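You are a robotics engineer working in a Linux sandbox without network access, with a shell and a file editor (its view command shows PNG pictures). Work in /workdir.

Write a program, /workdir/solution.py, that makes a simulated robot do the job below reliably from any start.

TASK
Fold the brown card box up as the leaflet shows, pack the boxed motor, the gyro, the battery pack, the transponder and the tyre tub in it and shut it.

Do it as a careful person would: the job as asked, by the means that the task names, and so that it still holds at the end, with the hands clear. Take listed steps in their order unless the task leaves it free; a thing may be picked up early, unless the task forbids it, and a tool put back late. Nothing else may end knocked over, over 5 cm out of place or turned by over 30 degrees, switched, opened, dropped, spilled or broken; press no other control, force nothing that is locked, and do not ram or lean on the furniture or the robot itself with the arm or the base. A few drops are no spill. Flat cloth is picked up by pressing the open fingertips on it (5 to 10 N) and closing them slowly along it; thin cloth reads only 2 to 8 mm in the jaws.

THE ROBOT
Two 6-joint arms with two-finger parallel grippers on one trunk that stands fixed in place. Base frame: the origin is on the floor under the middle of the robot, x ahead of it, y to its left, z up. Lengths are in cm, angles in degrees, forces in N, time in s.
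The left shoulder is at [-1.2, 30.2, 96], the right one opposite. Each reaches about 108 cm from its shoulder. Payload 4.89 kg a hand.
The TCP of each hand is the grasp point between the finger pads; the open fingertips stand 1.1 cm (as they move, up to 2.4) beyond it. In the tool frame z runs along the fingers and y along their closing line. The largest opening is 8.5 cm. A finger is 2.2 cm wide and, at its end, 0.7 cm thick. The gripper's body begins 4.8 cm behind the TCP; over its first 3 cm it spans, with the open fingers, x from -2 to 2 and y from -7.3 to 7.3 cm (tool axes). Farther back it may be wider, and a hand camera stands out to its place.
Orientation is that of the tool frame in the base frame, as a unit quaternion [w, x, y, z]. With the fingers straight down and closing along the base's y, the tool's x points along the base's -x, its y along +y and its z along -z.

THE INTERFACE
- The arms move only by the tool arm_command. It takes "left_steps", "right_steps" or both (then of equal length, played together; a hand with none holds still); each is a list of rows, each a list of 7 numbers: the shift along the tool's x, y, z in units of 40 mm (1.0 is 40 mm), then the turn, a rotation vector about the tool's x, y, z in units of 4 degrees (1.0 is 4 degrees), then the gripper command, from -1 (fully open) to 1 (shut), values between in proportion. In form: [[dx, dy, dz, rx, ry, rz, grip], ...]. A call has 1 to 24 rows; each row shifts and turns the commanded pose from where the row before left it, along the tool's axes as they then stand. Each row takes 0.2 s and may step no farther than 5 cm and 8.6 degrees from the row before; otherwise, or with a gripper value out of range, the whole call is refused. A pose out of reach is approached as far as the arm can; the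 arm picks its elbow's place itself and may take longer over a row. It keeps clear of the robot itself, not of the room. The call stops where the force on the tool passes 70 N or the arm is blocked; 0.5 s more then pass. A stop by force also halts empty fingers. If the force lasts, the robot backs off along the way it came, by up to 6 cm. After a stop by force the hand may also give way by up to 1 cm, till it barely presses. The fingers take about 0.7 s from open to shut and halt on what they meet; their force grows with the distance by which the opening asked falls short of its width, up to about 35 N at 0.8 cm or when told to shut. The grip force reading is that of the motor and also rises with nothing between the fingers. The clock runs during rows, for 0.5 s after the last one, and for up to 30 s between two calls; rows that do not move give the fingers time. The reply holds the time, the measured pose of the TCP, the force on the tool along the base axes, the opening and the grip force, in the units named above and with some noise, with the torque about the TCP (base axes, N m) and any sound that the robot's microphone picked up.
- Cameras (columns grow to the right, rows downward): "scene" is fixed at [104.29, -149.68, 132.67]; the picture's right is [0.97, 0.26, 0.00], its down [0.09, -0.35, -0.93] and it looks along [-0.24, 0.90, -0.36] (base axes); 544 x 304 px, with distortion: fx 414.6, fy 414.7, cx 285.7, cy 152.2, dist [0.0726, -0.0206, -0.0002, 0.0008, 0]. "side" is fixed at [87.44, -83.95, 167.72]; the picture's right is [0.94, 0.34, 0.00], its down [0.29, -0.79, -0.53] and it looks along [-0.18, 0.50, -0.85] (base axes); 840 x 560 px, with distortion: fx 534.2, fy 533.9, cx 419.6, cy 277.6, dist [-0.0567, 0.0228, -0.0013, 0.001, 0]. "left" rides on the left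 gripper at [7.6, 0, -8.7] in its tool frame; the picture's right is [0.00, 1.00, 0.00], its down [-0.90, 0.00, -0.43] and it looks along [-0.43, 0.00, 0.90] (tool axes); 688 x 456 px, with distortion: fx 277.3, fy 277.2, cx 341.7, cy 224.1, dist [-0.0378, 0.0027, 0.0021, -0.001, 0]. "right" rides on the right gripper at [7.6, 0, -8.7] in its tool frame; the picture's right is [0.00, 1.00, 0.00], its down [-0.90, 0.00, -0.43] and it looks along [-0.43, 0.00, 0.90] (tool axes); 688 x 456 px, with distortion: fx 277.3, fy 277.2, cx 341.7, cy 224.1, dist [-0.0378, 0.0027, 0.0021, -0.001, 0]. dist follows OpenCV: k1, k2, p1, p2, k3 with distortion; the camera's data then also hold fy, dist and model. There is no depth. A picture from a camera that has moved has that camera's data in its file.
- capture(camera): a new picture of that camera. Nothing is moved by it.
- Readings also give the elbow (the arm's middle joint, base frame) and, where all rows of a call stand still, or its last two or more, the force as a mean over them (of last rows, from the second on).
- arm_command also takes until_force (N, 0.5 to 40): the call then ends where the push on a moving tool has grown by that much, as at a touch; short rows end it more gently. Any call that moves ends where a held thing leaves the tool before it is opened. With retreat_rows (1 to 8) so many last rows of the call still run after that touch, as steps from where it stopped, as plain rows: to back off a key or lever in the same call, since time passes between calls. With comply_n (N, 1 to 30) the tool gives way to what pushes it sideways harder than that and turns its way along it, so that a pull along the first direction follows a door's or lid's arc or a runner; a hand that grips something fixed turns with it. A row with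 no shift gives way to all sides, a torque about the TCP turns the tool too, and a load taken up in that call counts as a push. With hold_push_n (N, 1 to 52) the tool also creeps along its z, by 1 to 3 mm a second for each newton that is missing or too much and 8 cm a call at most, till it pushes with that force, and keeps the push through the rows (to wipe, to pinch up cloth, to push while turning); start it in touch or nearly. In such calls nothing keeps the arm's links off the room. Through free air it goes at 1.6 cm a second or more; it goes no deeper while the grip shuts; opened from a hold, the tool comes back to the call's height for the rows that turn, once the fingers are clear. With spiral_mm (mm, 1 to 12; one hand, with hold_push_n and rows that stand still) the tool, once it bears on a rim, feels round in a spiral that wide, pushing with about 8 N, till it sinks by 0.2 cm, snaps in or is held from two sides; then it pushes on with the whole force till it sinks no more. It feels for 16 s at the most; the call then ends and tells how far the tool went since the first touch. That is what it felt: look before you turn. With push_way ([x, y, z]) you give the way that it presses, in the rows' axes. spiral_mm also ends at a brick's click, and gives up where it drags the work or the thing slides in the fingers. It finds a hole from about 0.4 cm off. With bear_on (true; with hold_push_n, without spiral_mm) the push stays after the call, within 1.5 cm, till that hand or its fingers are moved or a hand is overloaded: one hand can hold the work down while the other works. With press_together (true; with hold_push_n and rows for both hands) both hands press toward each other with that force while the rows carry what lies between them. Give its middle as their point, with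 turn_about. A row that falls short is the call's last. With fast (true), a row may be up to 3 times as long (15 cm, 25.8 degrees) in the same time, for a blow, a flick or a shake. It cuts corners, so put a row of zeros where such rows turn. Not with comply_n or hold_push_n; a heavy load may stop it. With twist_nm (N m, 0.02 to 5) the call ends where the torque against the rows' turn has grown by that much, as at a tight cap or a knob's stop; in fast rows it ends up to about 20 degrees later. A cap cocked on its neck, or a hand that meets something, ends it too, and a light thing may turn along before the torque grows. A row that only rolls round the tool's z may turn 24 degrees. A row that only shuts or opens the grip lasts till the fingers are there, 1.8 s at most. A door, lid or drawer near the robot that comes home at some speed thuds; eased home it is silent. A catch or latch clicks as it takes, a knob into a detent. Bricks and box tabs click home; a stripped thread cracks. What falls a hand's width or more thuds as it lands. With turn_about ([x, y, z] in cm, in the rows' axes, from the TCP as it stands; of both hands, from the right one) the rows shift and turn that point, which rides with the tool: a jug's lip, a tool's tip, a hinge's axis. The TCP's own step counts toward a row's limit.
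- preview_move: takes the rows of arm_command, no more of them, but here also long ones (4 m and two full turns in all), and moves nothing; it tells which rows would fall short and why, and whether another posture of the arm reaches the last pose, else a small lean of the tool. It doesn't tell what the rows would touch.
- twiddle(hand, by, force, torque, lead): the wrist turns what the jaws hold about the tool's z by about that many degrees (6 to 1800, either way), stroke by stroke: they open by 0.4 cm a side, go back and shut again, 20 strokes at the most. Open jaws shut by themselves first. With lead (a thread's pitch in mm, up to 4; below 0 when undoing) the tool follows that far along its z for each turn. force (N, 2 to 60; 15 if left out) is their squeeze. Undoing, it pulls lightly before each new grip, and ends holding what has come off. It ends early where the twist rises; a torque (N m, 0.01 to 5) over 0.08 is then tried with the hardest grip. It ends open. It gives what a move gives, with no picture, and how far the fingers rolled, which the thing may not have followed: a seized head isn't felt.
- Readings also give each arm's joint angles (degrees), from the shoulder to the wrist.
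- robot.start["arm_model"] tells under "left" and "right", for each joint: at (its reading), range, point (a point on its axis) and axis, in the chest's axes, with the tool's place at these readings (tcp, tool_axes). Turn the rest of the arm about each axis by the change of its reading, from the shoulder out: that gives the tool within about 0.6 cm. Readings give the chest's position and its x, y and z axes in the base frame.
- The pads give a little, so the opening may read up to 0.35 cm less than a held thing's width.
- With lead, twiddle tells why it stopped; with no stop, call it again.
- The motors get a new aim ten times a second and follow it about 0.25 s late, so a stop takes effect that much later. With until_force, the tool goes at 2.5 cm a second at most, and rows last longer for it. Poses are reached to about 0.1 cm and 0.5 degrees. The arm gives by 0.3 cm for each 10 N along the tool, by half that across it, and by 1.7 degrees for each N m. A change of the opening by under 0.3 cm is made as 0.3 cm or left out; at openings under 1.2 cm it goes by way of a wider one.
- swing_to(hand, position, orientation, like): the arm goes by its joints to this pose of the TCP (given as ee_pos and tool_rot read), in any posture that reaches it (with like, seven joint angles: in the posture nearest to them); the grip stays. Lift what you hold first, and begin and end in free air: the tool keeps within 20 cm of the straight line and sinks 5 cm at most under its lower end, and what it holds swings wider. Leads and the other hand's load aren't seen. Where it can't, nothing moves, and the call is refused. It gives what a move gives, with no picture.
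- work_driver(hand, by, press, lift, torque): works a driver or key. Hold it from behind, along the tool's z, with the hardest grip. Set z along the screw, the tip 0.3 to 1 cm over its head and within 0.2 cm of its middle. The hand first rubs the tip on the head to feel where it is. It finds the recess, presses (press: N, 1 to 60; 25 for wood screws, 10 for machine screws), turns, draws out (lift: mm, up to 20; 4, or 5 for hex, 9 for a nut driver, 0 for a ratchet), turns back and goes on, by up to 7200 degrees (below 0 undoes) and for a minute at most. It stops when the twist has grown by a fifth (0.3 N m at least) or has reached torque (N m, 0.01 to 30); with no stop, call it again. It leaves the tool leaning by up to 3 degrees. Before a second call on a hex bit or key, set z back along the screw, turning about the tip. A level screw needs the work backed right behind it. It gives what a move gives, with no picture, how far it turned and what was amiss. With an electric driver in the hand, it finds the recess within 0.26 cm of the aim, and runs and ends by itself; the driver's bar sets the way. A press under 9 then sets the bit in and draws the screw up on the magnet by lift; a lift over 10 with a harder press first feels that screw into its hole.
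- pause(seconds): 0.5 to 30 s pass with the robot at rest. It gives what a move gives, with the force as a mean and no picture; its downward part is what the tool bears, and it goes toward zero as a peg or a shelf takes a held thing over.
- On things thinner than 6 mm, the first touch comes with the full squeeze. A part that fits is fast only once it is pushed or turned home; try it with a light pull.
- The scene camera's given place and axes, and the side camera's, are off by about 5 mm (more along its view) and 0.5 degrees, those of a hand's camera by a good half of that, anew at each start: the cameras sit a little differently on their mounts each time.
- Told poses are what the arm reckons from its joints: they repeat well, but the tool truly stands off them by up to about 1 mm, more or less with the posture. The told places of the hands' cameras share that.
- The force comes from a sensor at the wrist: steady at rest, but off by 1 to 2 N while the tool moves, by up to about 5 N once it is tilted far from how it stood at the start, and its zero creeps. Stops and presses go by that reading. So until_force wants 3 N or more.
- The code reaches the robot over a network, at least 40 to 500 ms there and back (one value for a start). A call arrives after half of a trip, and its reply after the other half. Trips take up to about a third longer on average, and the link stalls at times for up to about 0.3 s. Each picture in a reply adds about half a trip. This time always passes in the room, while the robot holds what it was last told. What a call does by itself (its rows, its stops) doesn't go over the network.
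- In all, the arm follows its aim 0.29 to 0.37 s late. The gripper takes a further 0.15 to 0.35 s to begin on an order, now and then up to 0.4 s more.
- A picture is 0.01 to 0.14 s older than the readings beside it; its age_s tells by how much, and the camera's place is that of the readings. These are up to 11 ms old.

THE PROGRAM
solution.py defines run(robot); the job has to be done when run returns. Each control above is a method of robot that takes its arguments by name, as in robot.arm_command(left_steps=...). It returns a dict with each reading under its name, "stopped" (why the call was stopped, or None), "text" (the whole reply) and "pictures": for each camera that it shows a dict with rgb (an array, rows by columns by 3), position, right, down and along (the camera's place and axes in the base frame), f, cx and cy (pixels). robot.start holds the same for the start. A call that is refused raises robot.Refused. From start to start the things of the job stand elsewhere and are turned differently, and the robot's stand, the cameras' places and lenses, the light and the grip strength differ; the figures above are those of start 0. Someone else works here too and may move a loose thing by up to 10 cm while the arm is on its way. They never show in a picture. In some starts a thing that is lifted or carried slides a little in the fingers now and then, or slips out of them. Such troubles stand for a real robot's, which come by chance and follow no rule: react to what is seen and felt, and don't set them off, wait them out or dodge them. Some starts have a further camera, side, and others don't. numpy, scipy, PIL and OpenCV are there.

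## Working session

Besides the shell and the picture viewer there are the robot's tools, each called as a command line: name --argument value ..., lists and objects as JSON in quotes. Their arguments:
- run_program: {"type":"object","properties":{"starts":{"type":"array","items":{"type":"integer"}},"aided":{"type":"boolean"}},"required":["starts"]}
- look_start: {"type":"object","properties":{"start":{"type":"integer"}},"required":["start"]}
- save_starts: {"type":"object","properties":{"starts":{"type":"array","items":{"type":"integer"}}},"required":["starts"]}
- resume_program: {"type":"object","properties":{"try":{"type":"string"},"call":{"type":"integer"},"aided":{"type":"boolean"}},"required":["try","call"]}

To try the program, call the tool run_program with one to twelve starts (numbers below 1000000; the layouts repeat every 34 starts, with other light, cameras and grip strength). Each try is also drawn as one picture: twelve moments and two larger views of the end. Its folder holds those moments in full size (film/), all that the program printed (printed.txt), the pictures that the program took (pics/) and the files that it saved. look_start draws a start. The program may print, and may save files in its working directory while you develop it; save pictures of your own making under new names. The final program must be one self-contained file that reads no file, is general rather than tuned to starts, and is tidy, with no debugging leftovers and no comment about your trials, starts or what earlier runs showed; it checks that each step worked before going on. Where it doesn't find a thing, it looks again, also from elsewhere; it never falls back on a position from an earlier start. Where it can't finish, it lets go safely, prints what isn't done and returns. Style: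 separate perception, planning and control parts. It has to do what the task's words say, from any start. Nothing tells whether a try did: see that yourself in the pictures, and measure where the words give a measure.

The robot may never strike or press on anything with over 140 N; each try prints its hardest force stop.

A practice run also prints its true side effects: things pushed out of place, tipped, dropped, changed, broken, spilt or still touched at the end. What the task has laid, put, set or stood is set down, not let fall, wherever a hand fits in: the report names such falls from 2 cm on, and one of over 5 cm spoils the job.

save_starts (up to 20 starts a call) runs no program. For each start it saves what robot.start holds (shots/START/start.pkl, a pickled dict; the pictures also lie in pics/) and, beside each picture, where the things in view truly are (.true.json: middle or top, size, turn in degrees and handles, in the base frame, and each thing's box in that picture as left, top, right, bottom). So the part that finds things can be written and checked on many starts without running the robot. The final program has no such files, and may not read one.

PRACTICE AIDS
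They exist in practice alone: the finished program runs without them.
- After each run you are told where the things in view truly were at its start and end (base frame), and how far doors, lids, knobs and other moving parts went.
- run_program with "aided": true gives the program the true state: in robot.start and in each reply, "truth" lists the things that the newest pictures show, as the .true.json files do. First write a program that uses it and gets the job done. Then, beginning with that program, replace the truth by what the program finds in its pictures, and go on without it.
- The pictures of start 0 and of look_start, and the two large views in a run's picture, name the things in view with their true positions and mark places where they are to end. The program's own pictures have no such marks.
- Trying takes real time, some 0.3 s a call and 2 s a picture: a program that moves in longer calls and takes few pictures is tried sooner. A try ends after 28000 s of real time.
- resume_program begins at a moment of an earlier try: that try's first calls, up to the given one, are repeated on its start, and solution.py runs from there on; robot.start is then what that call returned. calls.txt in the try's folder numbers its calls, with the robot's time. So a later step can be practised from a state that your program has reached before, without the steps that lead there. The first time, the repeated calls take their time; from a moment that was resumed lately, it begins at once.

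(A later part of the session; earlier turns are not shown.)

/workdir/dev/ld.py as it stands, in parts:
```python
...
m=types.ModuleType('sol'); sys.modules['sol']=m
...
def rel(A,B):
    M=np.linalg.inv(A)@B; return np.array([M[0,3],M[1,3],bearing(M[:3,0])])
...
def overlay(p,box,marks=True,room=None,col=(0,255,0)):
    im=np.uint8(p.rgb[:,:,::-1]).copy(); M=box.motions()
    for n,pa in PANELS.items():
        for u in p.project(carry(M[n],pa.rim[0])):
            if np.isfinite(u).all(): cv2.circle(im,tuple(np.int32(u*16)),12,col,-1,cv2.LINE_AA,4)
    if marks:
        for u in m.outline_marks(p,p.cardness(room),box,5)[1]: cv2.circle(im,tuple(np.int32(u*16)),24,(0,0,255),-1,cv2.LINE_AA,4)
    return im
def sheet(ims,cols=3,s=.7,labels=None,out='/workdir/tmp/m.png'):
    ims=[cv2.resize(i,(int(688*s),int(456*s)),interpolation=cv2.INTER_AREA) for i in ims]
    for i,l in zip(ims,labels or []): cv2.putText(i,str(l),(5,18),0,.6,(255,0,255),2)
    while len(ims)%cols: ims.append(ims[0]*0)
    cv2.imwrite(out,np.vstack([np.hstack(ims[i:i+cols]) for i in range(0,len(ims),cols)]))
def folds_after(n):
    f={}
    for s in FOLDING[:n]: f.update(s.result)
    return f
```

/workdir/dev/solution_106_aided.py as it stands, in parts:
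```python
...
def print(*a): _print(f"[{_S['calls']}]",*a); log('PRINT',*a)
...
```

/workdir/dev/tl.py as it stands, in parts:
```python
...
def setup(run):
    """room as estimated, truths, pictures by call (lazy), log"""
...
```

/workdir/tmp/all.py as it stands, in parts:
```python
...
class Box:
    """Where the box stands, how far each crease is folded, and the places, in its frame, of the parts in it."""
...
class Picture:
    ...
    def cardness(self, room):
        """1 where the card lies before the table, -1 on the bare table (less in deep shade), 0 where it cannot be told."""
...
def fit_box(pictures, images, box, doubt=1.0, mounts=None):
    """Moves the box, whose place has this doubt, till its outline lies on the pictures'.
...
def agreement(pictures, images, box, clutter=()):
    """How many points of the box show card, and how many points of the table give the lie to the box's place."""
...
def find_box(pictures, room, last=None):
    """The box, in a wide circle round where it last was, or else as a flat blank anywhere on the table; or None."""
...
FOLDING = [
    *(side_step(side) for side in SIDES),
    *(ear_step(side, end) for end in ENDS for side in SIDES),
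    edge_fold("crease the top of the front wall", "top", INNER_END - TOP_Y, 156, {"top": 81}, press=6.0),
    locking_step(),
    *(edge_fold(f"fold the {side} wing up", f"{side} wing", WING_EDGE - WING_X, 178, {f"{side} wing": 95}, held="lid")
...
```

```bash
cd /workdir; sed -n 262,367p src/h_job.py; cat dev/ld.py; cat dev/tl.py
```

```text
            if work.crease and raised < 12:
                place, stayed = self.hands.lift_edge(team.hand, work.crease, place, team.rolled, work.press, self.attempt)
                if work.pinch and not stayed:
                    raise Trouble("the edge slipped off the finger")
            stroke = placed(work.stroke if work.crease else work.stroke[2:], place, team.rolled)
            self.arms.follow(team.hand, stroke, step=work.pace, angle=3, wait=2)
            pinch, rocking = (placed(path, place, team.rolled) for path in (work.pinch, rocking_stroke()))
            if pinch and self.hands.pinch_home(team.hand, pinch, rocking):
                outcomes = [step.result]
            if team.together:
                self.hands.work_together({hand: placed(path, place) for hand, path in team.together.items()})
        except Trouble as trouble:
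            print(f"Mishap: {trouble}.")
            self.hands.withdraw()
        self.check_fold(step, outcomes)
        self.steps.pop(0)

    # ---- packing -----------------------------------------------------------------------

    def move_part(self, transfers):
        """Does the first of the transfers for which the hand has a free way; returns whether there was one."""
        hitches = Counter()
        for transfer in transfers:
            if hitches[transfer.hand] < 3 and self.hands.reach(transfer.hand, transfer.approach() + transfer.carriage(), self.about()):
                self.carry_out(transfer)
                return True
            hitches[transfer.hand] += 1
        return False

    def carry_out(self, transfer):
        part, hand = transfer.part, transfer.hand
        transfer = corrected(self.room, transfer, self.locate(part, hand), self.about(part))
        if transfer is None:
            raise Trouble(f"the {part.name} does not lie as it seemed to")
        self.hands.bring(hand, transfer.approach() + transfer.carriage(), self.about())
        if self.box.is_locked:
            self.offered.add(part)
        self.hands.transfer(transfer)
        self.book(part, transfer.goal)
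        if part in self.box.load:
            self.check_place(hand)
        self.locate(part, hand)

    def packings(self, part, leeway):
        """Ways to put the part into the box, and then ways to bring it to where a hand can do that."""
        start, blocks = self.place_of(part), self.about(part)
        slots = slot_places(self.room, self.box, part, leeway)
        yield from plan_transfers(self.room, part, start, slots, blocks)
        if part in self.loose:
            stops = self.parking_places(part, (start + self.box.place)[:3, 3] / 2, card_balls(self.box, [self.box.place]))
            yield from plan_fetchings(self.room, part, start, stops, slots, blocks)

    def draw_near(self, part):
        """Draws a part that the fingers cannot get round a little nearer; returns whether a hand could."""
        for _ in range(3):
            start = self.loose[part]
            hand, path = plan_drag(self.room, part, start, self.about(part)) or (None, None)
            if not hand or not self.hands.reach(hand, path, self.about()):
                return False
            if is_near(self.locate(part, hand), start, 0.4, 10.0):
                break
        self.hands.bring(hand, path, self.about())
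        self.arms.follow(hand, path[:2], step=1.5)
        self.hands.drag(hand, path[2:-1], DRAG_FORCE, step=0.5)
        self.arms.follow(hand, path[-1:], step=1.5, wait=2)
        self.locate(part, hand)
        return True

    def sweep_near(self):
        """Sweeps the parts that no hand can get at nearer with the box, while that is empty."""
        for part in PARTS:
            for _ in range(3):
                is_far = not self.box.load and not is_in_reach(self.room, part, self.loose[part])
                sweeping = is_far and plan_sweeping(self.room, self.box, self.loose[part], self.loose_blocks(part))
                if not sweeping:
                    break
                self.slide(sweeping)
                self.survey()

    def pack_next(self):
        """Takes a part toward a slot in the box, the nearest first and the round one last; returns whether one was left."""
        parts = sorted(self.loose, key=lambda part: (part.is_round, gap(self.loose[part], self.box.place)[0]))
        if not parts:
            return False
        for part in [part for part, place in self.box.load.items() if off_slot(part, place) > 1.1 and part not in self.tidied]:
            self.tidied.add(part)
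            if self.move_part(self.packings(part, 0.8)):
                return True
        for part in parts:
            if any(self.move_part(self.packings(part, leeway)) for leeway in (0.8, np.inf)):
                return True
            self.book(part, self.loose[part], overhang=1.6)
            if part in self.box.load or self.draw_near(part):
                return True
        raise Trouble(f"no hand can take the {parts[0].name}")


def run(robot):
    job = Job(robot)
    try:
        job.do_all()
        print("The box is folded, packed and shut.")
    except Exception as trouble:
        print(f"Stopped: {trouble}. Not done: {'; '.join(job.left_undone())}.")
    finally:
        job.hands.withdraw()
import sys,types,pickle,time,glob,json,os
os.environ.setdefault('OMP_NUM_THREADS','1')
sys.path.insert(0,'/workdir/dev')
import numpy as np, cv2
from vis import truth,loadpic
m=types.ModuleType('sol'); sys.modules['sol']=m
exec(compile('\n\n'.join(open(f).read() for f in sorted(glob.glob('/workdir/src/*.py'))),'/workdir/tmp/all.py','exec'),m.__dict__)
open('/workdir/tmp/all.py','w').write('\n\n'.join(open(f).read() for f in sorted(glob.glob('/workdir/src/*.py'))))
from sol import *
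np.set_printoptions(precision=2,suppress=True,linewidth=200)
def startpics(s,side=False):
    d=pickle.load(open(f'/workdir/shots/{s}/start.pkl','rb'))
    return [Picture(c,p) for c,p in d['pictures'].items() if side or c!='side']
D={1:10,3:10,9:10,16:10,23:5,26:5}
def truetable(s): s%=34; return pose(74*Z,turn(Z,0 if s in(4,11,26,28) else -45))@pose([20,15+D.get(s,0),0])
def trueleaf(s):
    l=truth(s%34).get("card box leaflet")
    if not l: return truetable(s)@pose((50,34.8,0))
    R=turn(Z,l['yaw']); c=np.array([*l['centre'][:2],74.])
    return pose(c,R)@pose((0,-7.2,0))
def trueroom(s): return Room(truetable(s),trueleaf(s))
def runpics(run,first=1,last=9999):
    out=[]
    for f in sorted(glob.glob(f'/workdir/runs/{run}/pics/[0-9][0-9][0-9]*_*.png')):
        n,c=os.path.basename(f)[:-4].split('_')[:2]
        if first<=int(n)<=last: p=Picture(c,loadpic(f)); p.n=int(n); out.append(p)
    return out
def rel(A,B):
    M=np.linalg.inv(A)@B; return np.array([M[0,3],M[1,3],bearing(M[:3,0])])
def callpics(run):
    """pictures by call number"""
    calls=[int(l.split()[0]) for l in open(f'/workdir/runs/{run}/calls.txt') if 'capture' in l]
    fs=[f for f in sorted(glob.glob(f'/workdir/runs/{run}/pics/[0-9][0-9][0-9]*_*.png'),key=lambda f:int(os.path.basename(f).split('_')[0])) if not os.path.basename(f).startswith('000')]
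    return dict(zip(calls[-len(fs):],fs))
def pic(f,mounts={},warm={}):
    c=os.path.basename(f)[:-4].split('_')[1]; return Picture(c,loadpic(f),mounts.get(c,np.eye(4)),warm.get(c))
def mount(t,r): return pose(t,Rotation.from_rotvec(r,degrees=True).as_matrix())
def overlay(p,box,marks=True,room=None,col=(0,255,0)):
    im=np.uint8(p.rgb[:,:,::-1]).copy(); M=box.motions()
    for n,pa in PANELS.items():
        for u in p.project(carry(M[n],pa.rim[0])):
            if np.isfinite(u).all(): cv2.circle(im,tuple(np.int32(u*16)),12,col,-1,cv2.LINE_AA,4)
    if marks:
        for u in m.outline_marks(p,p.cardness(room),box,5)[1]: cv2.circle(im,tuple(np.int32(u*16)),24,(0,0,255),-1,cv2.LINE_AA,4)
    return im
def sheet(ims,cols=3,s=.7,labels=None,out='/workdir/tmp/m.png'):
    ims=[cv2.resize(i,(int(688*s),int(456*s)),interpolation=cv2.INTER_AREA) for i in ims]
    for i,l in zip(ims,labels or []): cv2.putText(i,str(l),(5,18),0,.6,(255,0,255),2)
    while len(ims)%cols: ims.append(ims[0]*0)
    cv2.imwrite(out,np.vstack([np.hstack(ims[i:i+cols]) for i in range(0,len(ims),cols)]))
def folds_after(n):
    f={}
    for s in FOLDING[:n]: f.update(s.result)
    return f
from ld import *
NM={'left side':'left','right side':'right','front wall':'front','wall top':'top','inner wall':'inner','back wall':'back','left lid wing':'left wing','right lid wing':'right wing','lid flap':'flap','tuck flap':'flap'}
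def truths(run):
    """call -> Box (accumulated truth)"""
    out={};folds={};place=None
    for l in open(f'/workdir/runs/{run}/truth.jsonl'):
        n,T=json.loads(l)
        for t in T:
            if t['name']=='brown card box': place=pose([*t['centre'][:2],74],turn(Z,t['yaw']))
            elif 'now' in t:
                k=t['name'].replace('brown card box ',''); folds[NM.get(k,k)]=t['now']
        out[n]=Box(place,dict(folds))
    return out
import re
def mounts_of(run):
    mo={}
    for c,t,q in re.findall(r"'(left|right)': \(array\(\[(.*?)\]\), array\(\[(.*?)\]\)",open(f'/workdir/runs/{run}/log.txt').read()): mo[c]=mount(eval(t),eval(q))
    return mo
def fine_truths(run):
    """call -> Box with load, yaw refined by pivots, and loose parts"""
    out={};folds={};place=None;parts={};base=None
    for l in open(f'/workdir/runs/{run}/truth.jsonl'):
        n,T=json.loads(l); ds=[]
        for t in T:
            if t['name']=='brown card box':
                if base!=(t['centre'][:2],t['yaw']): base=(t['centre'][:2],t['yaw']); D=[]
            elif 'now' in t:
                k=t['name'].replace('brown card box ',''); folds[NM.get(k,k)]=t['now']
            for p in PARTS:
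                if t['name']==p.name: parts[p]=pose([*t['centre'][:2],74],turn(Z,t['yaw']))
        if base is None: continue
        for t in T:
            loc={'back wall':(0,7.4),'left side':(-9.65,0),'right side':(9.65,0),'front wall':(0,-7.4)}.get(t['name'][15:])
            if loc: D.append(np.clip(wrapped(bearing(np.array(t['pivot'][:2])-base[0])-bearing(loc)-base[1]),-.5,.5))
        place=pose([*base[0],74],turn(Z,base[1]+(np.mean(D) if D else 0)))
        load={p:shifted(np.linalg.inv(place)@M,CARD*Z) for p,M in parts.items() if abs((np.linalg.inv(place)@M)[0,3])<9 and abs((np.linalg.inv(place)@M)[1,3])<7}
        out[n]=Box(place,dict(folds),load)
    return out
def setup(run):
    """room as estimated, truths, pictures by call (lazy), log"""
    st=int(run.split('start')[1]); T=fine_truths(run); C=callpics(run); root=run
    while os.path.exists(f'/workdir/runs/{root}/parent'): root=open(f'/workdir/runs/{root}/parent').read().split()[0]
    R=callpics(root); log=open(f'/workdir/runs/{root}/log.txt').read(); mo=mounts_of(root)
    first=[p for p in runpics(root,0,0) if p.camera!='side']; c0,*_,c=[int(x) for x in re.findall(r'\[(\d+) \d+s\] calibrate',log)]
    room=find_room(first+[pic(R[n]) for n in R if n<=c0][:2]); warm=usual_warmths([pic(R[n]) for n in R if n<=c][-4:],room)
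    return room,T,C,(lambda n:pic(C[n],mo,warm if n>c else {})),open(f'/workdir/runs/{run}/log.txt').read()
```

```bash
cd /workdir; cat src/d_perception.py
```

```text
# ======================================================================================
# Perception
# ======================================================================================

PALE_WARMTH, CARD_WARMTH = 0.18, 0.41
CARD_COLOUR = 0.44 + 0.26j


class Picture:
    """A camera's picture.

    mount is what the camera stands off the place that the robot tells, and usual_warmth how the table
    has looked to it, if that is known.
    """

    def __init__(self, camera, shot, mount=np.eye(4), usual_warmth=None):
        self.camera, self.rgb, self.usual_warmth = camera, np.asarray(shot["rgb"], np.float32), usual_warmth
        axes = Rotation.from_matrix(np.column_stack([shot["right"], shot["down"], shot["along"]])).as_matrix()
        self.told = pose(shot["position"], axes)
        self.place = self.told @ mount
        self.lens = np.array([[shot["f"], 0, shot["cx"]], [0, shot.get("fy", shot["f"]), shot["cy"]], [0, 0, 1]])
        self.distortion = np.array(shot.get("dist", np.zeros(5)), float)
        self.tone = np.log(cv2.GaussianBlur(self.rgb, (0, 0), 0.8) + 6)
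        red, green, blue = np.moveaxis(self.tone, -1, 0)
        self.warmth = 2 * red - green - blue
        self.lit, self.burnt = self.tone.max(-1) > np.log(75), self.tone.max(-1) > np.log(250)

    @property
    def eye(self):
        return self.place[:3, 3]

    def project(self, points, place=None):
        """The pixels of points in the base frame; NaN for those far outside the view."""
        place = self.place if place is None else place
        x, y, depth = np.moveaxis((points - place[:3, 3]) @ place[:3, :3], -1, 0)
        depth = np.where((depth > 1) & (x * x + y * y < 5 * depth * depth), depth, np.nan)
        x, y = x / depth, y / depth
        k1, k2, p1, p2, k3 = self.distortion
        square = x * x + y * y
        scale = 1 + square * (k1 + square * (k2 + square * k3)) + 2 * (p1 * y + p2 * x)
        return np.stack([x * scale + p2 * square, y * scale + p1 * square], -1) * self.lens.diagonal()[:2] + self.lens[:2, 2]

    def on_level(self, pixels, height):
        """Where the rays through pixels meet the level plane at this height."""
        flat = cv2.undistortPoints(np.float64(pixels).reshape(-1, 1, 2), self.lens, self.distortion)[:, 0]
        rays = np.column_stack([flat, np.ones(len(flat))]) @ self.place[:3, :3].T
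        return self.eye + rays * ((height - self.eye[2]) / np.minimum(rays[:, 2:], -1e-3))

    def over_table(self, room, height=0.0):
        """Which pixels look at the table top, and not at the leaflet."""
        rows, columns = self.lit.shape
        grid = np.stack(np.meshgrid(np.arange(2, columns, 4), np.arange(2, rows, 4)), -1)
        points = self.on_level(grid, room.top + height)
        sheet = hidden(self.eye, points, room.fixtures()[1:])
        mask = ((room.inside(points) > 0.5) & ~sheet).reshape(grid.shape[:2])
        return cv2.resize(np.uint8(mask), (columns, rows), interpolation=cv2.INTER_NEAREST) > 0

    def table_warmth(self, region):
        """The table's warmth, from the two humps that it and the card make among the region's pixels."""
        bins = np.arange(-0.6, 1.4, 0.01)
        counts = np.histogram(self.warmth[region & self.lit], bins)[0] + 1e-3
        humps = np.sqrt(np.convolve(counts, cv2.getGaussianKernel(31, 4)[:, 0], "same"))
        pairs = humps + np.roll(humps, -round(CARD_WARMTH * 100))
        expected, spread = (PALE_WARMTH, 0.7) if self.usual_warmth is None else (self.usual_warmth, 0.25)
        return bins[np.argmax(pairs * np.exp(-((bins[:-1] - expected) / spread) ** 2))]

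    def colour(self, room):
        """Each pixel's colour against the table's, as a complex number: its angle is the hue, its size the vividness."""
        region = self.over_table(room)
        plain = region & self.lit & (np.abs(self.warmth - self.table_warmth(region)) < 0.08)
        colour = self.warmth + 1j * 3 ** 0.5 * (self.tone[..., 1] - self.tone[..., 2])
        return colour - colour[plain].mean() if plain.sum() > 200 else colour * 0

    def cool(self, room):
        """Which pixels are too cool in colour to be card."""
        return self.lit & (self.warmth < self.table_warmth(self.over_table(room)) + 0.05)

    def cardness(self, room):
        """1 where the card lies before the table, -1 on the bare table (less in deep shade), 0 where it cannot be told."""
        region = self.over_table(room) & self.lit
        share = (self.warmth - self.table_warmth(region)) / CARD_WARMTH
        green, plain = self.tone[..., 1], region & (np.abs(share) < 0.2)
        shaded = green < (np.percentile(green[plain], 70) if plain.any() else 0) + np.log(0.62)
        return np.float32(np.clip(4 * share - 2, np.where(shaded, -0.7, -1), 1) * (region & (share > -1) & (share < 2.6)))


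def usual_warmths(pictures, room):
    """How warm the table looks to each camera, from pictures that show both it and the card."""
    return {camera: np.median([picture.table_warmth(picture.over_table(room)) for picture in pictures if picture.camera == camera])
            for camera in {picture.camera for picture in pictures}}


def sample(image, pixels):
    """The image's values at pixels; NaN outside it."""
    flat = np.float32(np.nan_to_num(pixels, nan=-9)).reshape(-1, 2)
    padded = np.resize(flat, (len(flat) // 1000 + 1, 1000, 2))
    values = cv2.remap(np.float32(image), padded, None, cv2.INTER_LINEAR, borderValue=(np.nan,) * 4)
    return values.reshape(-1, *image.shape[2:])[:len(flat)].reshape(*pixels.shape[:-1], *image.shape[2:])


def hidden(eye, points, blocks, short=0.0):
    """Which points lie behind one of the blocks, by more than short, when seen from eye."""
    result = np.zeros(len(points), bool)
    ends = 1 - short / np.linalg.norm(points - eye, axis=1)
    for place, half in blocks:
        start, rays = (eye - place[:3, 3]) @ place[:3, :3], (points - eye) @ place[:3, :3] + 1e-12
        first, second = (-half - start) / rays, (half - start) / rays
        enters, leaves = np.minimum(first, second).max(1), np.maximum(first, second).min(1)
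        result |= (enters < leaves) & (enters > 0) & (enters < ends)
    return result


def across(picture, points, directions):
    """The pixels of points on edges, and the picture's directions across these edges."""
    pixels = picture.project(points)
    along = picture.project(points + 0.1 * directions) - pixels
    return pixels, along[..., ::-1] * (1, -1) / (np.linalg.norm(along, axis=-1, keepdims=True) + 1e-9)


def contrast(picture, points, directions):
    """How plainly an edge runs through each point, from 0 to 1; NaN where the point is not in sight."""
    pixels, normals = across(picture, points, directions)
    tones = sample(picture.tone, pixels[..., None, :] + np.arange(-2.5, 3)[:, None] * normals[..., None, :])
    steps = np.abs(tones[..., 2:, :] - tones[..., :-2, :]).max((-1, -2))
    return np.where(tones.max((-1, -2)) > np.log(60), np.tanh(steps / 0.25), np.nan)


def nearest_drop(image, pixels, normals, reach):
    """Along each normal, where the image falls off most steeply, and by how much."""
    offsets = np.arange(-reach - 2, reach + 2.1, 0.5)
    values = sample(image, pixels[:, None] + offsets[:, None] * normals[:, None])
    drops = np.nan_to_num(values[:, :-6] - values[:, 6:])
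    weights = np.maximum(drops - 0.6 * drops.max(1, keepdims=True), 0)
    weights *= np.abs(np.arange(drops.shape[1]) - drops.argmax(1)[:, None]) <= 4
    found = weights @ offsets[3:-3] / (weights.sum(1) + 1e-9)
    return pixels + found[:, None] * normals, drops.max(1)


def best_place(place, points, scores, spans, steps):
    """Of the places on a grid of shifts and turns about place, that where the points score best."""
    along, aside, angles = (np.linspace(-span, span, 1 + 2 * round(span / step)) for span, step in zip(spans, steps))
    shifts = np.array(list(itertools.product(along, aside, [0])))
    best = (-np.inf, None)
    for angle in angles:
        found = scores(carry(place, shifts.reshape(-1, *[1] * (points.ndim - 1), 3) + points @ turn(Z, angle).T))
        if found.max() > best[0]:
            best = (found.max(), (*shifts[found.argmax(), :2], angle))
    return moved_on_table(place, best[1])


# ---- the table and the leaflet ---------------------------------------------------------

def paleness(picture):
    return picture.tone[..., 1] - 0.8 * picture.warmth


def find_table(pictures):
    """The table's frame, from the pale rectangle of its size that stands out best in a view from above."""
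    span = np.arange(-160.0, 161.0)
    points = np.stack([*np.meshgrid(span, span), np.full((len(span),) * 2, TABLE_HEIGHT)], -1)
    rims = np.zeros(points.shape[:2])
    for picture in pictures:
        pixels = picture.project(points)
        seen = np.where(sample(picture.lit, pixels) > 0.9, sample(paleness(picture), pixels), np.nan)
        slopes = np.nan_to_num(np.gradient(seen))
        slopes /= np.linalg.norm(slopes, axis=0) + 0.1
        rims -= np.gradient(slopes[0], axis=0) + np.gradient(slopes[1], axis=1)
    best = (-np.inf, None)
    for angle in np.arange(-180.0, 180.0):
        turned = cv2.warpAffine(rims, cv2.getRotationMatrix2D((160, 160), angle, 1), rims.shape)
        scores = cv2.boxFilter(turned, -1, (int(Room.LENGTH), int(Room.DEPTH)), anchor=(0, 0))[160:210, 80:220]
        row, column = np.unravel_index(scores.argmax(), scores.shape)
        if scores.max() > best[0]:
            best = (scores.max(), pose(TABLE_HEIGHT * Z, turn(Z, angle)) @ pose((column - 80.5, row - 0.5, 0)))
    return refine_table(pictures, best[1])


def refine_table(pictures, table):
    """Fits the table's front edge and ends as the cameras above the table top show them."""
    corners = [(0, 0, 0), (Room.LENGTH, 0, 0), (Room.LENGTH, Room.DEPTH, 0), (0, Room.DEPTH, 0)]
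    rim, directions = border(corners, 1.0)
    outward = np.cross(directions, Z)
    for reach in (14, 6, 3):
        marks = []
        for picture in pictures:
            behind = ((carry(np.linalg.inv(table), picture.eye) - rim) * outward).sum(1) < 0
            used = behind & (outward[:, 1] < 0.5) & (outward[:, 0] < 0.5)
            pixels, normals = across(picture, carry(table, rim[used]), directions[used] @ table[:3, :3].T)
            found, drops = nearest_drop(paleness(picture), pixels, -normals, reach)
            fine = (drops > 0.2) & (sample(picture.lit, found - 3 * normals) > 0.5)
            marks.append((picture, rim[used][fine], found[fine], normals[fine]))

        def misfit(change):
            return np.concatenate([change / 20, *(
                np.nan_to_num(((picture.project(carry(moved_on_table(table, change), points)) - found) * normals).sum(1), nan=99)
                for picture, points, found, normals in marks)])

        table = moved_on_table(table, least_squares(misfit, np.zeros(3), bounds=(-3, 3), loss="cauchy", f_scale=reach / 3).x)
    return table


def find_leaflet(pictures, table):
    """The foot of the leaflet: a sheet, whiter than the table, that leans toward the wall."""
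    width, height = Room.LEAFLET_SIZE
    rim, directions = border([(-width / 2, 0, 0), (width / 2, 0, 0), (width / 2, 0, height), (-width / 2, 0, height)], 1.5)
    margin = np.cross(directions, -Y)
    sheet = np.stack([rim - 0.6 * margin, rim + 0.9 * margin])[:, rim[:, 2] < 12] @ turn(X, -Room.LEAFLET_LEAN).T
    foot = table @ pose((Room.LENGTH / 2, 0.68 * Room.DEPTH, 0))
    paper = [np.where(picture.lit, np.clip(-picture.colour(Room(table, foot)).imag / 0.15, 0, 1), np.nan)
             for picture in pictures]

    def scores(points):
        pairs = [sample(image, picture.project(points)) for picture, image in zip(pictures, paper)]
        return sum(np.nan_to_num(pair[:, 0] - pair[:, 1]).sum(1) for pair in pairs)

    for spans, steps in (((26, 8, 12), (1.3, 1.0, 3.0)), ((1.5, 1.5, 3), (0.5, 0.3, 1.0))):
        foot = best_place(foot, sheet, scores, spans, steps)
    return foot


def find_room(pictures):
    table = find_table(pictures)
    return Room(table, find_leaflet(pictures, table))


# ---- the box ---------------------------------------------------------------------------

def card_scores(pictures, images):
    """Scores rows of points by how many of them are seen on card rather than on the bare table."""
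    def scores(points):
        return sum(np.nan_to_num(sample(image, picture.project(points))).sum(-1) for picture, image in zip(pictures, images))
    return scores


def outline_marks(picture, cardness, box, reach):
    """Points of the box that stand out against the table, their pixels, the ways out there, and their slack."""
    motions, covered, rims, slack = box.motions(), np.zeros(cardness.shape, np.uint8), [], []
    for name, panel in PANELS.items():
        points, directions = panel.rim
        faces = carry(motions[name], np.stack([points - CREASE_HEIGHT * Z, points + CREASE_HEIGHT * Z]))
        pixels, normals = across(picture, faces, directions @ motions[name][:3, :3].T)
        rims.append((faces, pixels, normals[0]))
        slack += list(1 + (faces[0, :, 2] - box.place[2, 3]) * (0.1 if box.is_locked and name not in hanging_on("back") else 0.7))
        known = pixels[np.isfinite(pixels).all(-1)]
        if len(known):
            cv2.fillConvexPoly(covered, cv2.convexHull(np.int32(16 * known)), 1, shift=4)
    faces, pixels, normals = (np.concatenate(column, -2) for column in zip(*rims))
    normals *= np.sign(sample(covered, pixels.mean(0) - 5 * normals) - sample(covered, pixels.mean(0) + 5 * normals))[:, None]
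    outer = np.int64(((pixels[1] - pixels[0]) * normals).sum(1) > 0), np.arange(len(normals))
    points, pixels = faces[outer], pixels[outer]
    found, _ = nearest_drop(picture.warmth, pixels, normals, reach)
    fine = ((sample(covered, pixels + 2 * normals) < 0.5) & (sample(cardness, found + 3.5 * normals) < -0.5)
            & (sample(cardness, found - 4 * normals) > 0.5))
    return carry(np.linalg.inv(box.place), points[fine]), found[fine], normals[fine], np.array(slack)[fine]


def fit_box(pictures, images, box, doubt=1.0, mounts=None):
    """Moves the box, whose place has this doubt, till its outline lies on the pictures'.

    Returns it and how many points bear it out. With mounts, a dict by camera, the cameras' own errors are
    fitted too, and written into it.
    """
    cameras = sorted({picture.camera for picture in pictures}) if mounts is not None else []
    spread = np.array([doubt, doubt, 2 * doubt, 0.7] + [0.3] * 6 * len(cameras))
    change, start = np.zeros(len(spread)), box.place

    def mounts_after(change):
        return {camera: pose(error[:3], Rotation.from_rotvec(error[3:], degrees=True).as_matrix())
                for camera, error in zip(cameras, change[4:].reshape(-1, 6))}

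    def misses(change):
        place, errors = moved_on_table(start, change), mounts_after(change)
        for picture, (points, found, normals, slack) in zip(pictures, marks):
            pixels = picture.project(carry(place, points), picture.told @ errors[picture.camera] if cameras else None)
            yield np.nan_to_num(((pixels - found) * normals).sum(1) + change[3]) / slack

    def misfit(change, scale):
        return np.concatenate([change / spread, *(
            np.sign(miss) * scale * np.sqrt(np.log1p((miss / scale) ** 2) / (3 + len(miss) / 15)) for miss in misses(change))])

    for reach in (24, 12, 5, 3):
        marks = [outline_marks(picture, image, box, reach) for picture, image in zip(pictures, images)]
        change = least_squares(misfit, change, args=(reach / 3,)).x
        box = box.at(moved_on_table(start, change))
        if cameras:
            mounts.update(mounts_after(change))
            for picture in pictures:
                picture.place = picture.told @ mounts[picture.camera]
    return box, sum(int((np.abs(miss) < 1.5).sum()) for miss in misses(change))


def agreement(pictures, images, box, clutter=()):
    """How many points of the box show card, and how many points of the table give the lie to the box's place."""
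    dots = box.dots()
    under = dots[dots[:, 2] < box.place[2, 3] + 1.0]
    around = carry(box.place, list(itertools.product(np.arange(-22.0, 23, 2), np.arange(-26.0, 39, 2), [0])))
    card, things = ([(place, half + max(1.2, 0.4 * (place - box.place)[2, 3])) for place, half in blocks]
                    for blocks in (box.blocks(), [*box.load_blocks(), *clutter]))
    right = wrong = 0
    for picture, image in zip(pictures, images):
        covered = sample(image, picture.project(under[~hidden(picture.eye, under, things)]))
        beside = sample(image, picture.project(around[~hidden(picture.eye, around, card + things)]))
        right += (sample(image, picture.project(dots)) > 0.5).sum()
        wrong += (covered < -0.8).sum() + (beside > 0.8).sum()
    return right, wrong


def box_is_seen(pictures, images, box):
    right, wrong = agreement(pictures, images, box)
    return right > max(12, 8 * wrong)


def track_box(pictures, room, box):
    """The box as the pictures show it near its last place, or None if it is not there."""
    images = [picture.cardness(room) for picture in pictures]
    box, support = fit_box(pictures, images, box, 0.5)
    return box if support > 30 and box_is_seen(pictures, images, box) else None


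def has_moved(picture, room, box, clutter):
    """Whether the picture gives the lie to the box's place; clutter holds the blocks of the things about it."""
    images = [picture.cardness(room)]
    fitted, support = fit_box([picture], images, box)
    right, wrong = agreement([picture], images, fitted if support > 30 else box, clutter)
    return wrong > 4 + 0.025 * right or (support > 30 and gap(fitted.place, box.place)[0] > 1.3)


def calibrate(pictures, room, box, mounts):
    """Fits the box and the hand cameras' errors together; returns the box and whether the pictures bear it out."""
    images, fitted = [picture.cardness(room) for picture in pictures], {}
    box, support = fit_box(pictures, images, box, mounts=fitted)
    seen = support > 100 and box_is_seen(pictures, images, box)
    if seen:
        mounts.update(fitted)
    return box, seen


def find_box(pictures, room, last=None):
    """The box, in a wide circle round where it last was, or else as a flat blank anywhere on the table; or None."""
    if not pictures:
        return None
    images, box = [picture.cardness(room) for picture in pictures], last or Box(np.eye(4))
    scores, dots = card_scores(pictures, images), box.at(np.eye(4)).dots()
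    middle = (dots.min(0) + dots.max(0)) / 2 * (1, 1, 0)
    start = last.place @ pose(middle) if last else room.table @ pose((Room.LENGTH / 2, 0.38 * Room.DEPTH, 0))
    place = best_place(start, dots[::2] - middle, scores, (21, 21, 70) if last else (42, 18, 180), (3, 3, 10))
    nears = [best_place(moved_on_table(place, (0, 0, angle)), dots - middle, scores, (4, 4, 10), (0.8, 0.8, 2)) @ pose(-middle)
             for angle in ((0,) if last else (0, 180))]
    nears += [last.place, nears[0] @ pose(4 * Y), nears[0] @ pose(-4 * Y)] if last else []
    fits = [fit_box(pictures, images, box.at(near)) for near in nears]
    fits = [(support, box) for box, support in fits if support > 40 and box_is_seen(pictures, images, box)]
    return max(fits, key=lambda fit: fit[0])[1] if fits else None


def fold_state(pictures, room, box, name, outcomes):
    """That one of the outcomes for which the pictures best bear out the panel and all that hangs on it.

    Its edges should show, it should not lie where the table is seen, and it should not hide packed parts that are seen.
    """
    moving, images = hanging_on(name), [picture.cardness(room) for picture in pictures]
    tops = np.reshape([carry(box.place @ place, 0.7 * part.waist + 0.6 * part.size[2] * Z)[::2][:8]
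                       for part, place in box.load.items()], (-1, 3))
    shown = [tops[(sample(picture.cool(room), picture.project(tops)) > 0.5)] for picture in pictures]

    def score(folds):
        folded, total = box.folded(folds), 0.0
        motions, blocks = folded.motions(), folded.blocks()
        edges = np.concatenate([carry(motions[each], PANELS[each].free_rim[0]) for each in moving])
        along = np.concatenate([PANELS[each].free_rim[1] @ motions[each][:3, :3].T for each in moving])
        dots = np.concatenate([carry(motions[each], PANELS[each].dots) for each in moving])
        for picture, image, points in zip(pictures, images, shown):
            plain = np.where(hidden(picture.eye, edges, blocks, 0.8), np.nan, contrast(picture, edges, along))
            total += np.nansum(plain - 0.45) / len(edges) - (sample(image, picture.project(dots)) < -0.8).mean()
            total -= hidden(picture.eye, points, blocks).sum() / 25
        return total

    return max(outcomes, key=score)


# ---- the parts -------------------------------------------------------------------------

def has_hue(colour, part, leeway=0.0):
    hue = np.angle(colour, deg=True) % 360
    return (hue > part.hues[0] - leeway) & (hue < part.hues[1] + leeway)


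def part_colour(picture, colour, part):
    """How far each pixel's colour goes toward the part's, and whether it has its hue; burnt-out hues are less sure."""
    return (colour * np.exp(-1j * np.radians(np.mean(part.hues)))).real, has_hue(colour, part, 15 * picture.burnt)


def colour_blobs(picture, room, part):
    """The pixels of each patch of the part's colour that stands by itself over the table."""
    def disc(radius):
        return cv2.getStructuringElement(cv2.MORPH_ELLIPSE, (3 + 2 * int(radius * pixels_per_cm),) * 2)

    colour, bright = picture.colour(room), picture.tone.max(-1) > np.log(45)
    likeness, region = part_colour(picture, colour, part)
    region &= picture.over_table(room, part.size[2] / 2) & bright
    telling = bright & ~picture.burnt & (np.abs(colour) > 0.6 * part.vividness)
    pixels_per_cm = picture.lens[0, 0] / (picture.eye[2] - room.top - part.size[2])
    for share, joint in ((1.0, 0.3), (0.6, 0.3), (0.6, 0.6), (0.35, 0.5)):
        mask = region & (likeness > share * part.vividness)
        _, labels, stats, _ = cv2.connectedComponentsWithStats(cv2.dilate(np.uint8(mask), disc(joint)))
        areas = stats[:, cv2.CC_STAT_AREA] / pixels_per_cm ** 2
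        for label in np.flatnonzero((areas > 2) & (areas < 90)):
            patch = labels == label
            own, around = patch & mask, (cv2.dilate(np.uint8(patch), disc(1.1 - joint)) > 0) & ~patch
            plain = picture.lit & (likeness < 0.45 * np.median(likeness[own]))
            is_other = (patch & telling).sum() > 0.1 * own.sum() and not has_hue(colour[patch & telling].mean(), part)
            if plain[around].mean() > 0.75 and not is_other:
                yield np.argwhere(own)[:, ::-1]


def find_loose(picture, room, part):
    """The place of the part's foot on the table and by how much it may be off, or None."""
    ways = np.array([heading(angle)[:2] for angle in range(0, 360, 15)])
    best = (None, np.inf)
    for blob in colour_blobs(picture, room, part):
        extent = (blob @ ways.T).max(0)
        middle = picture.on_level(blob.mean(0), room.top + part.size[2] / 2)[0]
        scale = np.dot(middle - picture.eye, picture.place[:3, 2]) / picture.lens[0, 0]
        start = pose((*middle[:2], room.top))

        def misfit(change):
            pixels = picture.project(carry(moved_on_table(start, change), part.corners))
            return np.nan_to_num((pixels @ ways.T).max(0) - extent, nan=99) * scale

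        for angle in (0, 45, 90, 135):
            fit = least_squares(misfit, (0, 0, angle), x_scale=(1, 1, 20), max_nfev=20)
            doubt = np.sqrt(np.mean(fit.fun ** 2)) + scale
            if doubt < min(best[1], 0.5 + 1.5 * scale):
                best = (moved_on_table(start, fit.x), doubt)
    return best if np.isfinite(best[1]) else None


def find_packed(picture, room, box, part):
    """The place of the part's foot on the box's floor, by its colour and its white label, and its doubt; or None."""
    colour = picture.colour(room)
    floor = sample(np.dstack([colour.real, colour.imag, picture.tone[..., ::2]]),
                   picture.project(carry(box.place, PANELS["floor"].dots)))
    is_card = (floor[:, 2] > np.log(70)) & (np.abs(floor[:, :2] @ (1, 1j) - CARD_COLOUR) < 0.45)
    if is_card.mean() < 0.3:
        return None
    warmth, greenness, red, blue = np.median(floor[is_card], 0)
    colour += CARD_COLOUR - complex(warmth, greenness)
    likeness, right_hue = part_colour(picture, colour, part)
    light = np.clip(picture.tone.max(-1) - red, -1, 0.2)
    own = (right_hue & (likeness > 0.7 * part.vividness)) * np.clip(4 * np.abs(colour - CARD_COLOUR) - 1.0, 0, 1)
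    white = (np.abs(colour) < 1.0) * np.clip(4 * (picture.tone[..., 2] - blue) - 1.4, 0, 1)
    image = np.dstack([own, white, np.maximum(own, white), light])
    top, ring = np.concatenate([part.outline(-0.2), part.outline(-0.8)]) + part.size[2] * Z, part.outline(0.2)
    points = np.concatenate([top, ring, ring + part.size[2] * Z])

    def scores(points):
        values = np.nan_to_num(sample(image, picture.project(points)))
        own, white, filled, light = values[:, :len(top)].mean(1).T
        spilled = values[:, len(top):, 2].reshape(len(points), 2, -1).min(1).mean(1)
        return 2 * np.minimum(own, 0.15) + 2 * np.minimum(white, 0.1) + filled + 0.5 * light - 0.6 * spilled

    place, spin = shifted(box.place, CARD * Z), 0 if part.is_round else 1
    for spans, steps in (((8, 6, 90 * spin), (0.4, 0.4, 10)), ((0.6, 0.6, 8 * spin), (0.1, 0.1, 2))):
        place = best_place(place, points, scores, spans, steps)
    score = scores(carry(place, points)[None])[0]
    return (place, 1.6 - score + gap(place, picture.place)[0] / picture.lens[0, 0]) if score > 1.38 else None


def find_part(pictures, room, box, part, may_be_packed):
    """The part's place, on the table or perhaps in the box, from the picture that shows it best; or None."""
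    sightings = [may_be_packed and find_packed(picture, room, box, part) or find_loose(picture, room, part)
                 for picture in pictures]
    for place, _ in sorted(filter(None, sightings), key=lambda sighting: sighting[1]):
        if may_be_packed or block_clearance((place[None, None, :3, 3], 0.0), box.blocks())[0] > 0.8:
            return place
    return None
```

```bash
cd /workdir; cat > dev/_a.py <<'E'
from tl import *
run='107_start624'
room,T,C,P,log=setup(run)
cs=[n for n in C if 395<=n<=470]; print(cs)
ims=[];lab=[]
for n in cs:
    p=P(n); ims.append(overlay(p,T[n] if n in T else T[max(k for k in T if k<=n)],marks=False)); lab.append(f'{n} {p.camera}')
sheet(ims[:12],3,.7,lab[:12])
E
cd dev; python _a.py; grep -n "" ../runs/107_start624/calls.txt | sed -n 402,447p | cut -c1-150
```

```text
[402, 405, 413, 415, 417, 419, 432, 434, 436, 440, 442, 444, 446, 448, 461, 463, 465, 467]
402:402 1305.5 s capture
403:403 1317.9 s arm_command
404:404 1323.2 s arm_command
405:405 1323.7 s capture
406:406 1326.0 s arm_command
407:407 1331.1 s arm_command
408:408 1333.8 s arm_command
409:409 1338.7 s arm_command
410:410 1341.5 s arm_command
411:411 1343.7 s arm_command
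412:412 1348.0 s arm_command
413:413 1348.5 s capture
414:414 1352.8 s arm_command
415:415 1353.3 s capture
416:416 1360.5 s arm_command
417:417 1361.0 s capture
418:418 1366.2 s arm_command
419:419 1366.6 s capture
420:420 1369.1 s arm_command
421:421 1374.2 s arm_command
422:422 1376.9 s arm_command
423:423 1381.5 s arm_command
424:424 1384.5 s arm_command
425:425 1388.2 s arm_command
426:426 1392.7 s arm_command
427:427 1395.5 s arm_command
428:428 1397.9 s arm_command
429:429 1400.7 s arm_command
430:430 1402.7 s arm_command
431:431 1407.4 s arm_command
432:432 1407.9 s capture
433:433 1412.2 s arm_command
434:434 1412.6 s capture
435:435 1420.4 s arm_command
436:436 1420.9 s capture
437:437 1425.4 s arm_command
438:438 1431.5 s arm_command
439:439 1435.6 s arm_command
440:440 1436.0 s capture
441:441 1442.5 s arm_command
442:442 1443.0 s capture
443:443 1450.3 s arm_command
444:444 1450.7 s capture
445:445 1456.3 s arm_command
446:446 1456.8 s capture
447:447 1461.4 s arm_command
```

View /workdir/tmp/m.png

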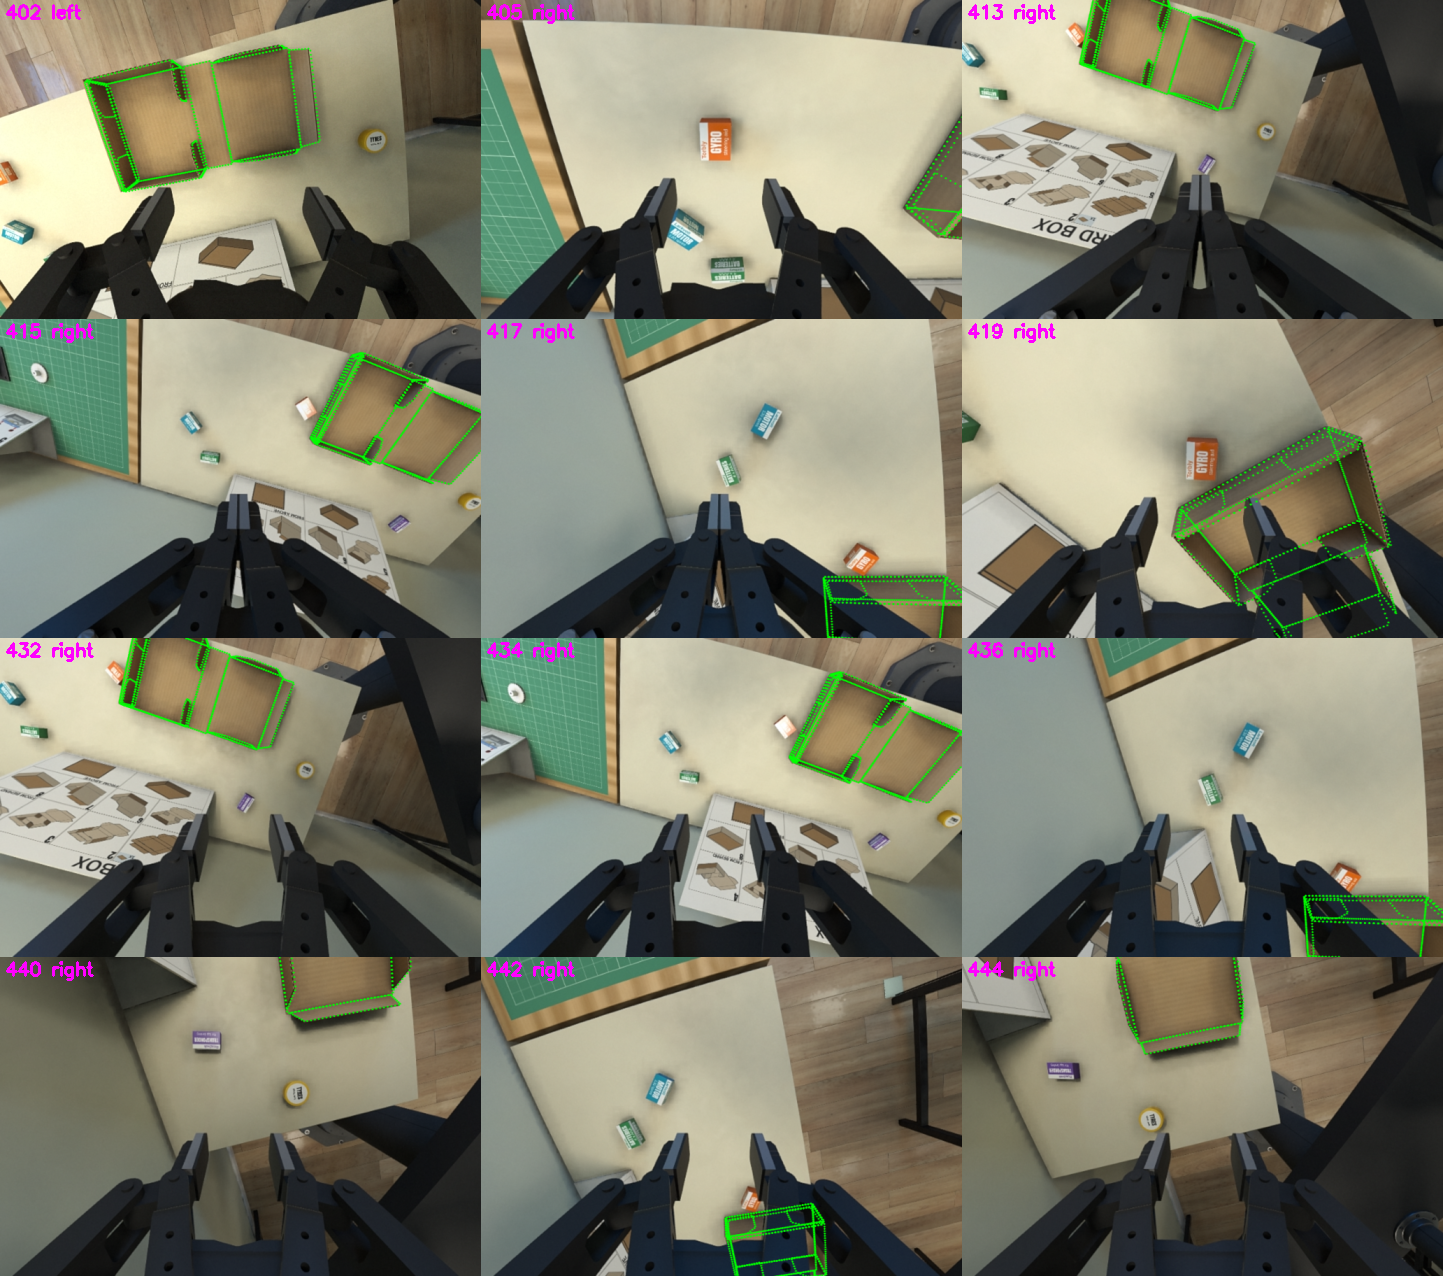

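```bash
cd /workdir; cat > dev/_a.py <<'E'
from tl import *
run='107_start624'
room,T,C,P,log=setup(run)
tr=T[415]; print(tr.folds)
b=Box(tr.place,{**folds_after(len(FOLDING)),'flap':56}); print(b.folds)
for ns in ([413],[415],[413,415],[432,434],[402]):
    ps=[P(n) for n in ns]; ims=[p.cardness(room) for p in ps]
    f,s=fit_box(ps,ims,b); print(ns,'fit from truth',rel(tr.place,f.place),s, agreement(ps,ims,f))
    f=find_box(ps,room,b); print('  find',f and rel(tr.place,f.place))
ps=[P(413),P(415)]; f=find_box(ps,room,b)
out=[overlay(p,x,True,room) for x in (b,f) for p in ps]
out=[cv2.resize(o[:260,x0:x0+340],None,fx=2,fy=2,interpolation=cv2.INTER_CUBIC) for o,x0 in zip(out,(120,348,120,348))]
cv2.imwrite('/workdir/tmp/m.png',np.vstack([np.hstack(out[:2]),np.hstack(out[2:])]))
E
cd dev; python _a.py; grep -E "survey|calibrate|check_fold|slide" ../runs/107_start624/log.txt | cut -c1-200 | head -40
```

```text
{'left back ear': 93.6, 'left': 89.7, 'left wing': 96.8, 'flap': 56.3, 'left front ear': 89.6, 'lid': 0.0, 'back': -0.0, 'top': 83.8, 'inner': 95.3, 'front': 89.5, 'right front ear': 89.6, 'right wing': 96.5, 'right back ear': 93.5, 'right': 89.5}
{'left': 90, 'left front ear': 93, 'left back ear': 93, 'right': 90, 'right front ear': 93, 'right back ear': 93, 'top': 83, 'front': 90, 'inner': 96, 'left wing': 95, 'right wing': 95, 'flap': 56}
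[413] fit from truth [ 0.13 -0.08 -0.34] 218 (np.int64(159), np.int64(1))
  find [ 0.13 -0.08 -0.34]
[415] fit from truth [ 0.15  1.34 -0.41] 119 (np.int64(183), np.int64(2))
  find [ 0.15  1.34 -0.41]
[413, 415] fit from truth [ 0.17  1.3  -0.28] 277 (np.int64(350), np.int64(6))
  find [ 0.16  1.32 -0.29]
[432, 434] fit from truth [ 0.3   1.26 -0.42] 277 (np.int64(345), np.int64(6))
  find [ 0.3   1.26 -0.42]
[402] fit from truth [-0.17 -0.27 -0.37] 171 (np.int64(175), np.int64(1))
  find [-0.1  -0.3   0.09]
[6 17s] calibrate -> n4 True boxerr [-0.06  0.  ] -0.1{'left': (array([ 0.08, -0.02, -0.39]), array([ 0.05,  0.05, -0.07])), 'right': (array([0.02, 0.06, 0.14]), array([ 0.07, -0.11, -0.36]))} cpu0
[6 17s] survey -> boxerr [-0.06  0.  ] -0.1 at (57.0,18.4,82) boxed motor err [-0.18 -0.15] -0; gyro err [ 0.15 -0.43] -0; battery pack err [0.1  0.16] 4; transponder err [-0.01  0.33] 5; tyre tub err
[19 82s] survey -> boxerr [-0.04  0.02] -0.1 at (57.0,18.4,82) boxed motor err [-0.18 -0.15] -0; gyro err [ 0.15 -0.43] -0; battery pack err [0.1  0.16] 4; transponder err [-0.01  0.33] 5; tyre tub er
[30 142s] slide right from (57.0,18.4,82)
[41 169s] slide -> (47.6,13.6,86)boxerr [-0.02  0.04] 0.1 cpu1
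[41 169s] slide right from (47.6,13.6,86)
[51 190s] slide -> (46.4,12.5,87)boxerr [-0.05  0.1 ] -0.5 cpu1
[65 240s] calibrate -> n4 True boxerr [0.   0.12] -0.3{'left': (array([-0.1 ,  0.  , -0.41]), array([-0.  ,  0.03,  0.11])), 'right': (array([-0.11,  0.17,  0.13]), array([ 0.14, -0.06, -0.17]))} cpu1
[96 344s] check_fold -> boxerr [ 0.03 -0.02] -0.4 cpu1
[132 468s] check_fold -> boxerr [-0.08 -0.  ] -0.5 cpu1
[154 541s] check_fold -> boxerr [-0.06  0.2 ] -0.5 cpu1
[173 603s] check_fold -> boxerr [-0.11  0.19] 0.4 cpu1
[193 673s] check_fold -> boxerr [-0.02 -0.06] 0.4 cpu1
[217 758s] check_fold -> boxerr [-0.06 -0.04] 0.4 cpu2
[251 863s] check_fold -> boxerr [-0.06  0.01] 0.4 cpu1
[283 957s] check_fold -> boxerr [-0.04  0.04] -0.3 cpu0
[283 957s] slide right from (46.7,12.6,86)
[299 998s] slide -> (46.0,10.4,86)boxerr [-0.01 -0.06] -0.3 cpu1
[341 1120s] check_fold -> boxerr [ 0.12 -0.03] -0.0 cpu0
[373 1220s] check_fold -> boxerr [0.15 0.19] 0.1 cpu0
[402 1305s] check_fold -> boxerr [0.17 0.28] 0.3 cpu0
[417 1360s] survey -> boxerr [-0.12 -1.33] 0.5 at (44.8,10.6,86) boxed motor err [-0.18 -0.15] -0; battery pack err [0.1  0.16] 4; transponder err [-0.01  0.33] 5; tyre tub err [0.05 0.18] -0; gyro er
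[446 1456s] survey -> boxerr [-0.06 -1.37] 0.5 at (44.8,10.8,86) boxed motor err [-0.18 -0.15] -0; battery pack err [0.1  0.16] 4; transponder err [-0.01  0.33] 5; tyre tub err [0.05 0.18] -0; gyro er
[465 1515s] survey -> boxerr [-0.06 -1.46] 0.5 at (44.7,10.8,86) boxed motor err [-0.18 -0.15] -0; battery pack err [0.1  0.16] 4; transponder err [-0.01  0.33] 5; tyre tub err [0.05 0.18] -0; gyro er
[489 1594s] survey -> boxerr [-0.1  -1.46] 0.4 at (44.7,10.8,86) boxed motor err [-0.18 -0.15] -0; battery pack err [0.1  0.16] 4; transponder err [-0.01  0.33] 5; tyre tub err [0.05 0.18] -0; gyro er
[513 1673s] survey -> boxerr [-0.07 -1.41] 0.5 at (44.8,10.8,86) boxed motor err [-0.18 -0.15] -0; battery pack err [0.1  0.16] 4; transponder err [-0.01  0.33] 5; tyre tub err [0.05 0.18] -0; gyro er
[537 1751s] survey -> boxerr [-0.11 -1.31] 0.5 at (44.9,10.8,86) boxed motor err [-0.18 -0.15] -0; battery pack err [0.1  0.16] 4; transponder err [-0.01  0.33] 5; tyre tub err [0.05 0.18] -0; gyro er
[565 1843s] survey -> boxerr [-0.08 -1.45] 0.5 at (44.7,10.8,86) boxed motor err [-0.18 -0.15] -0; battery pack err [0.1  0.16] 4; transponder err [-0.01  0.33] 5; tyre tub err [0.05 0.18] -0; gyro er
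```

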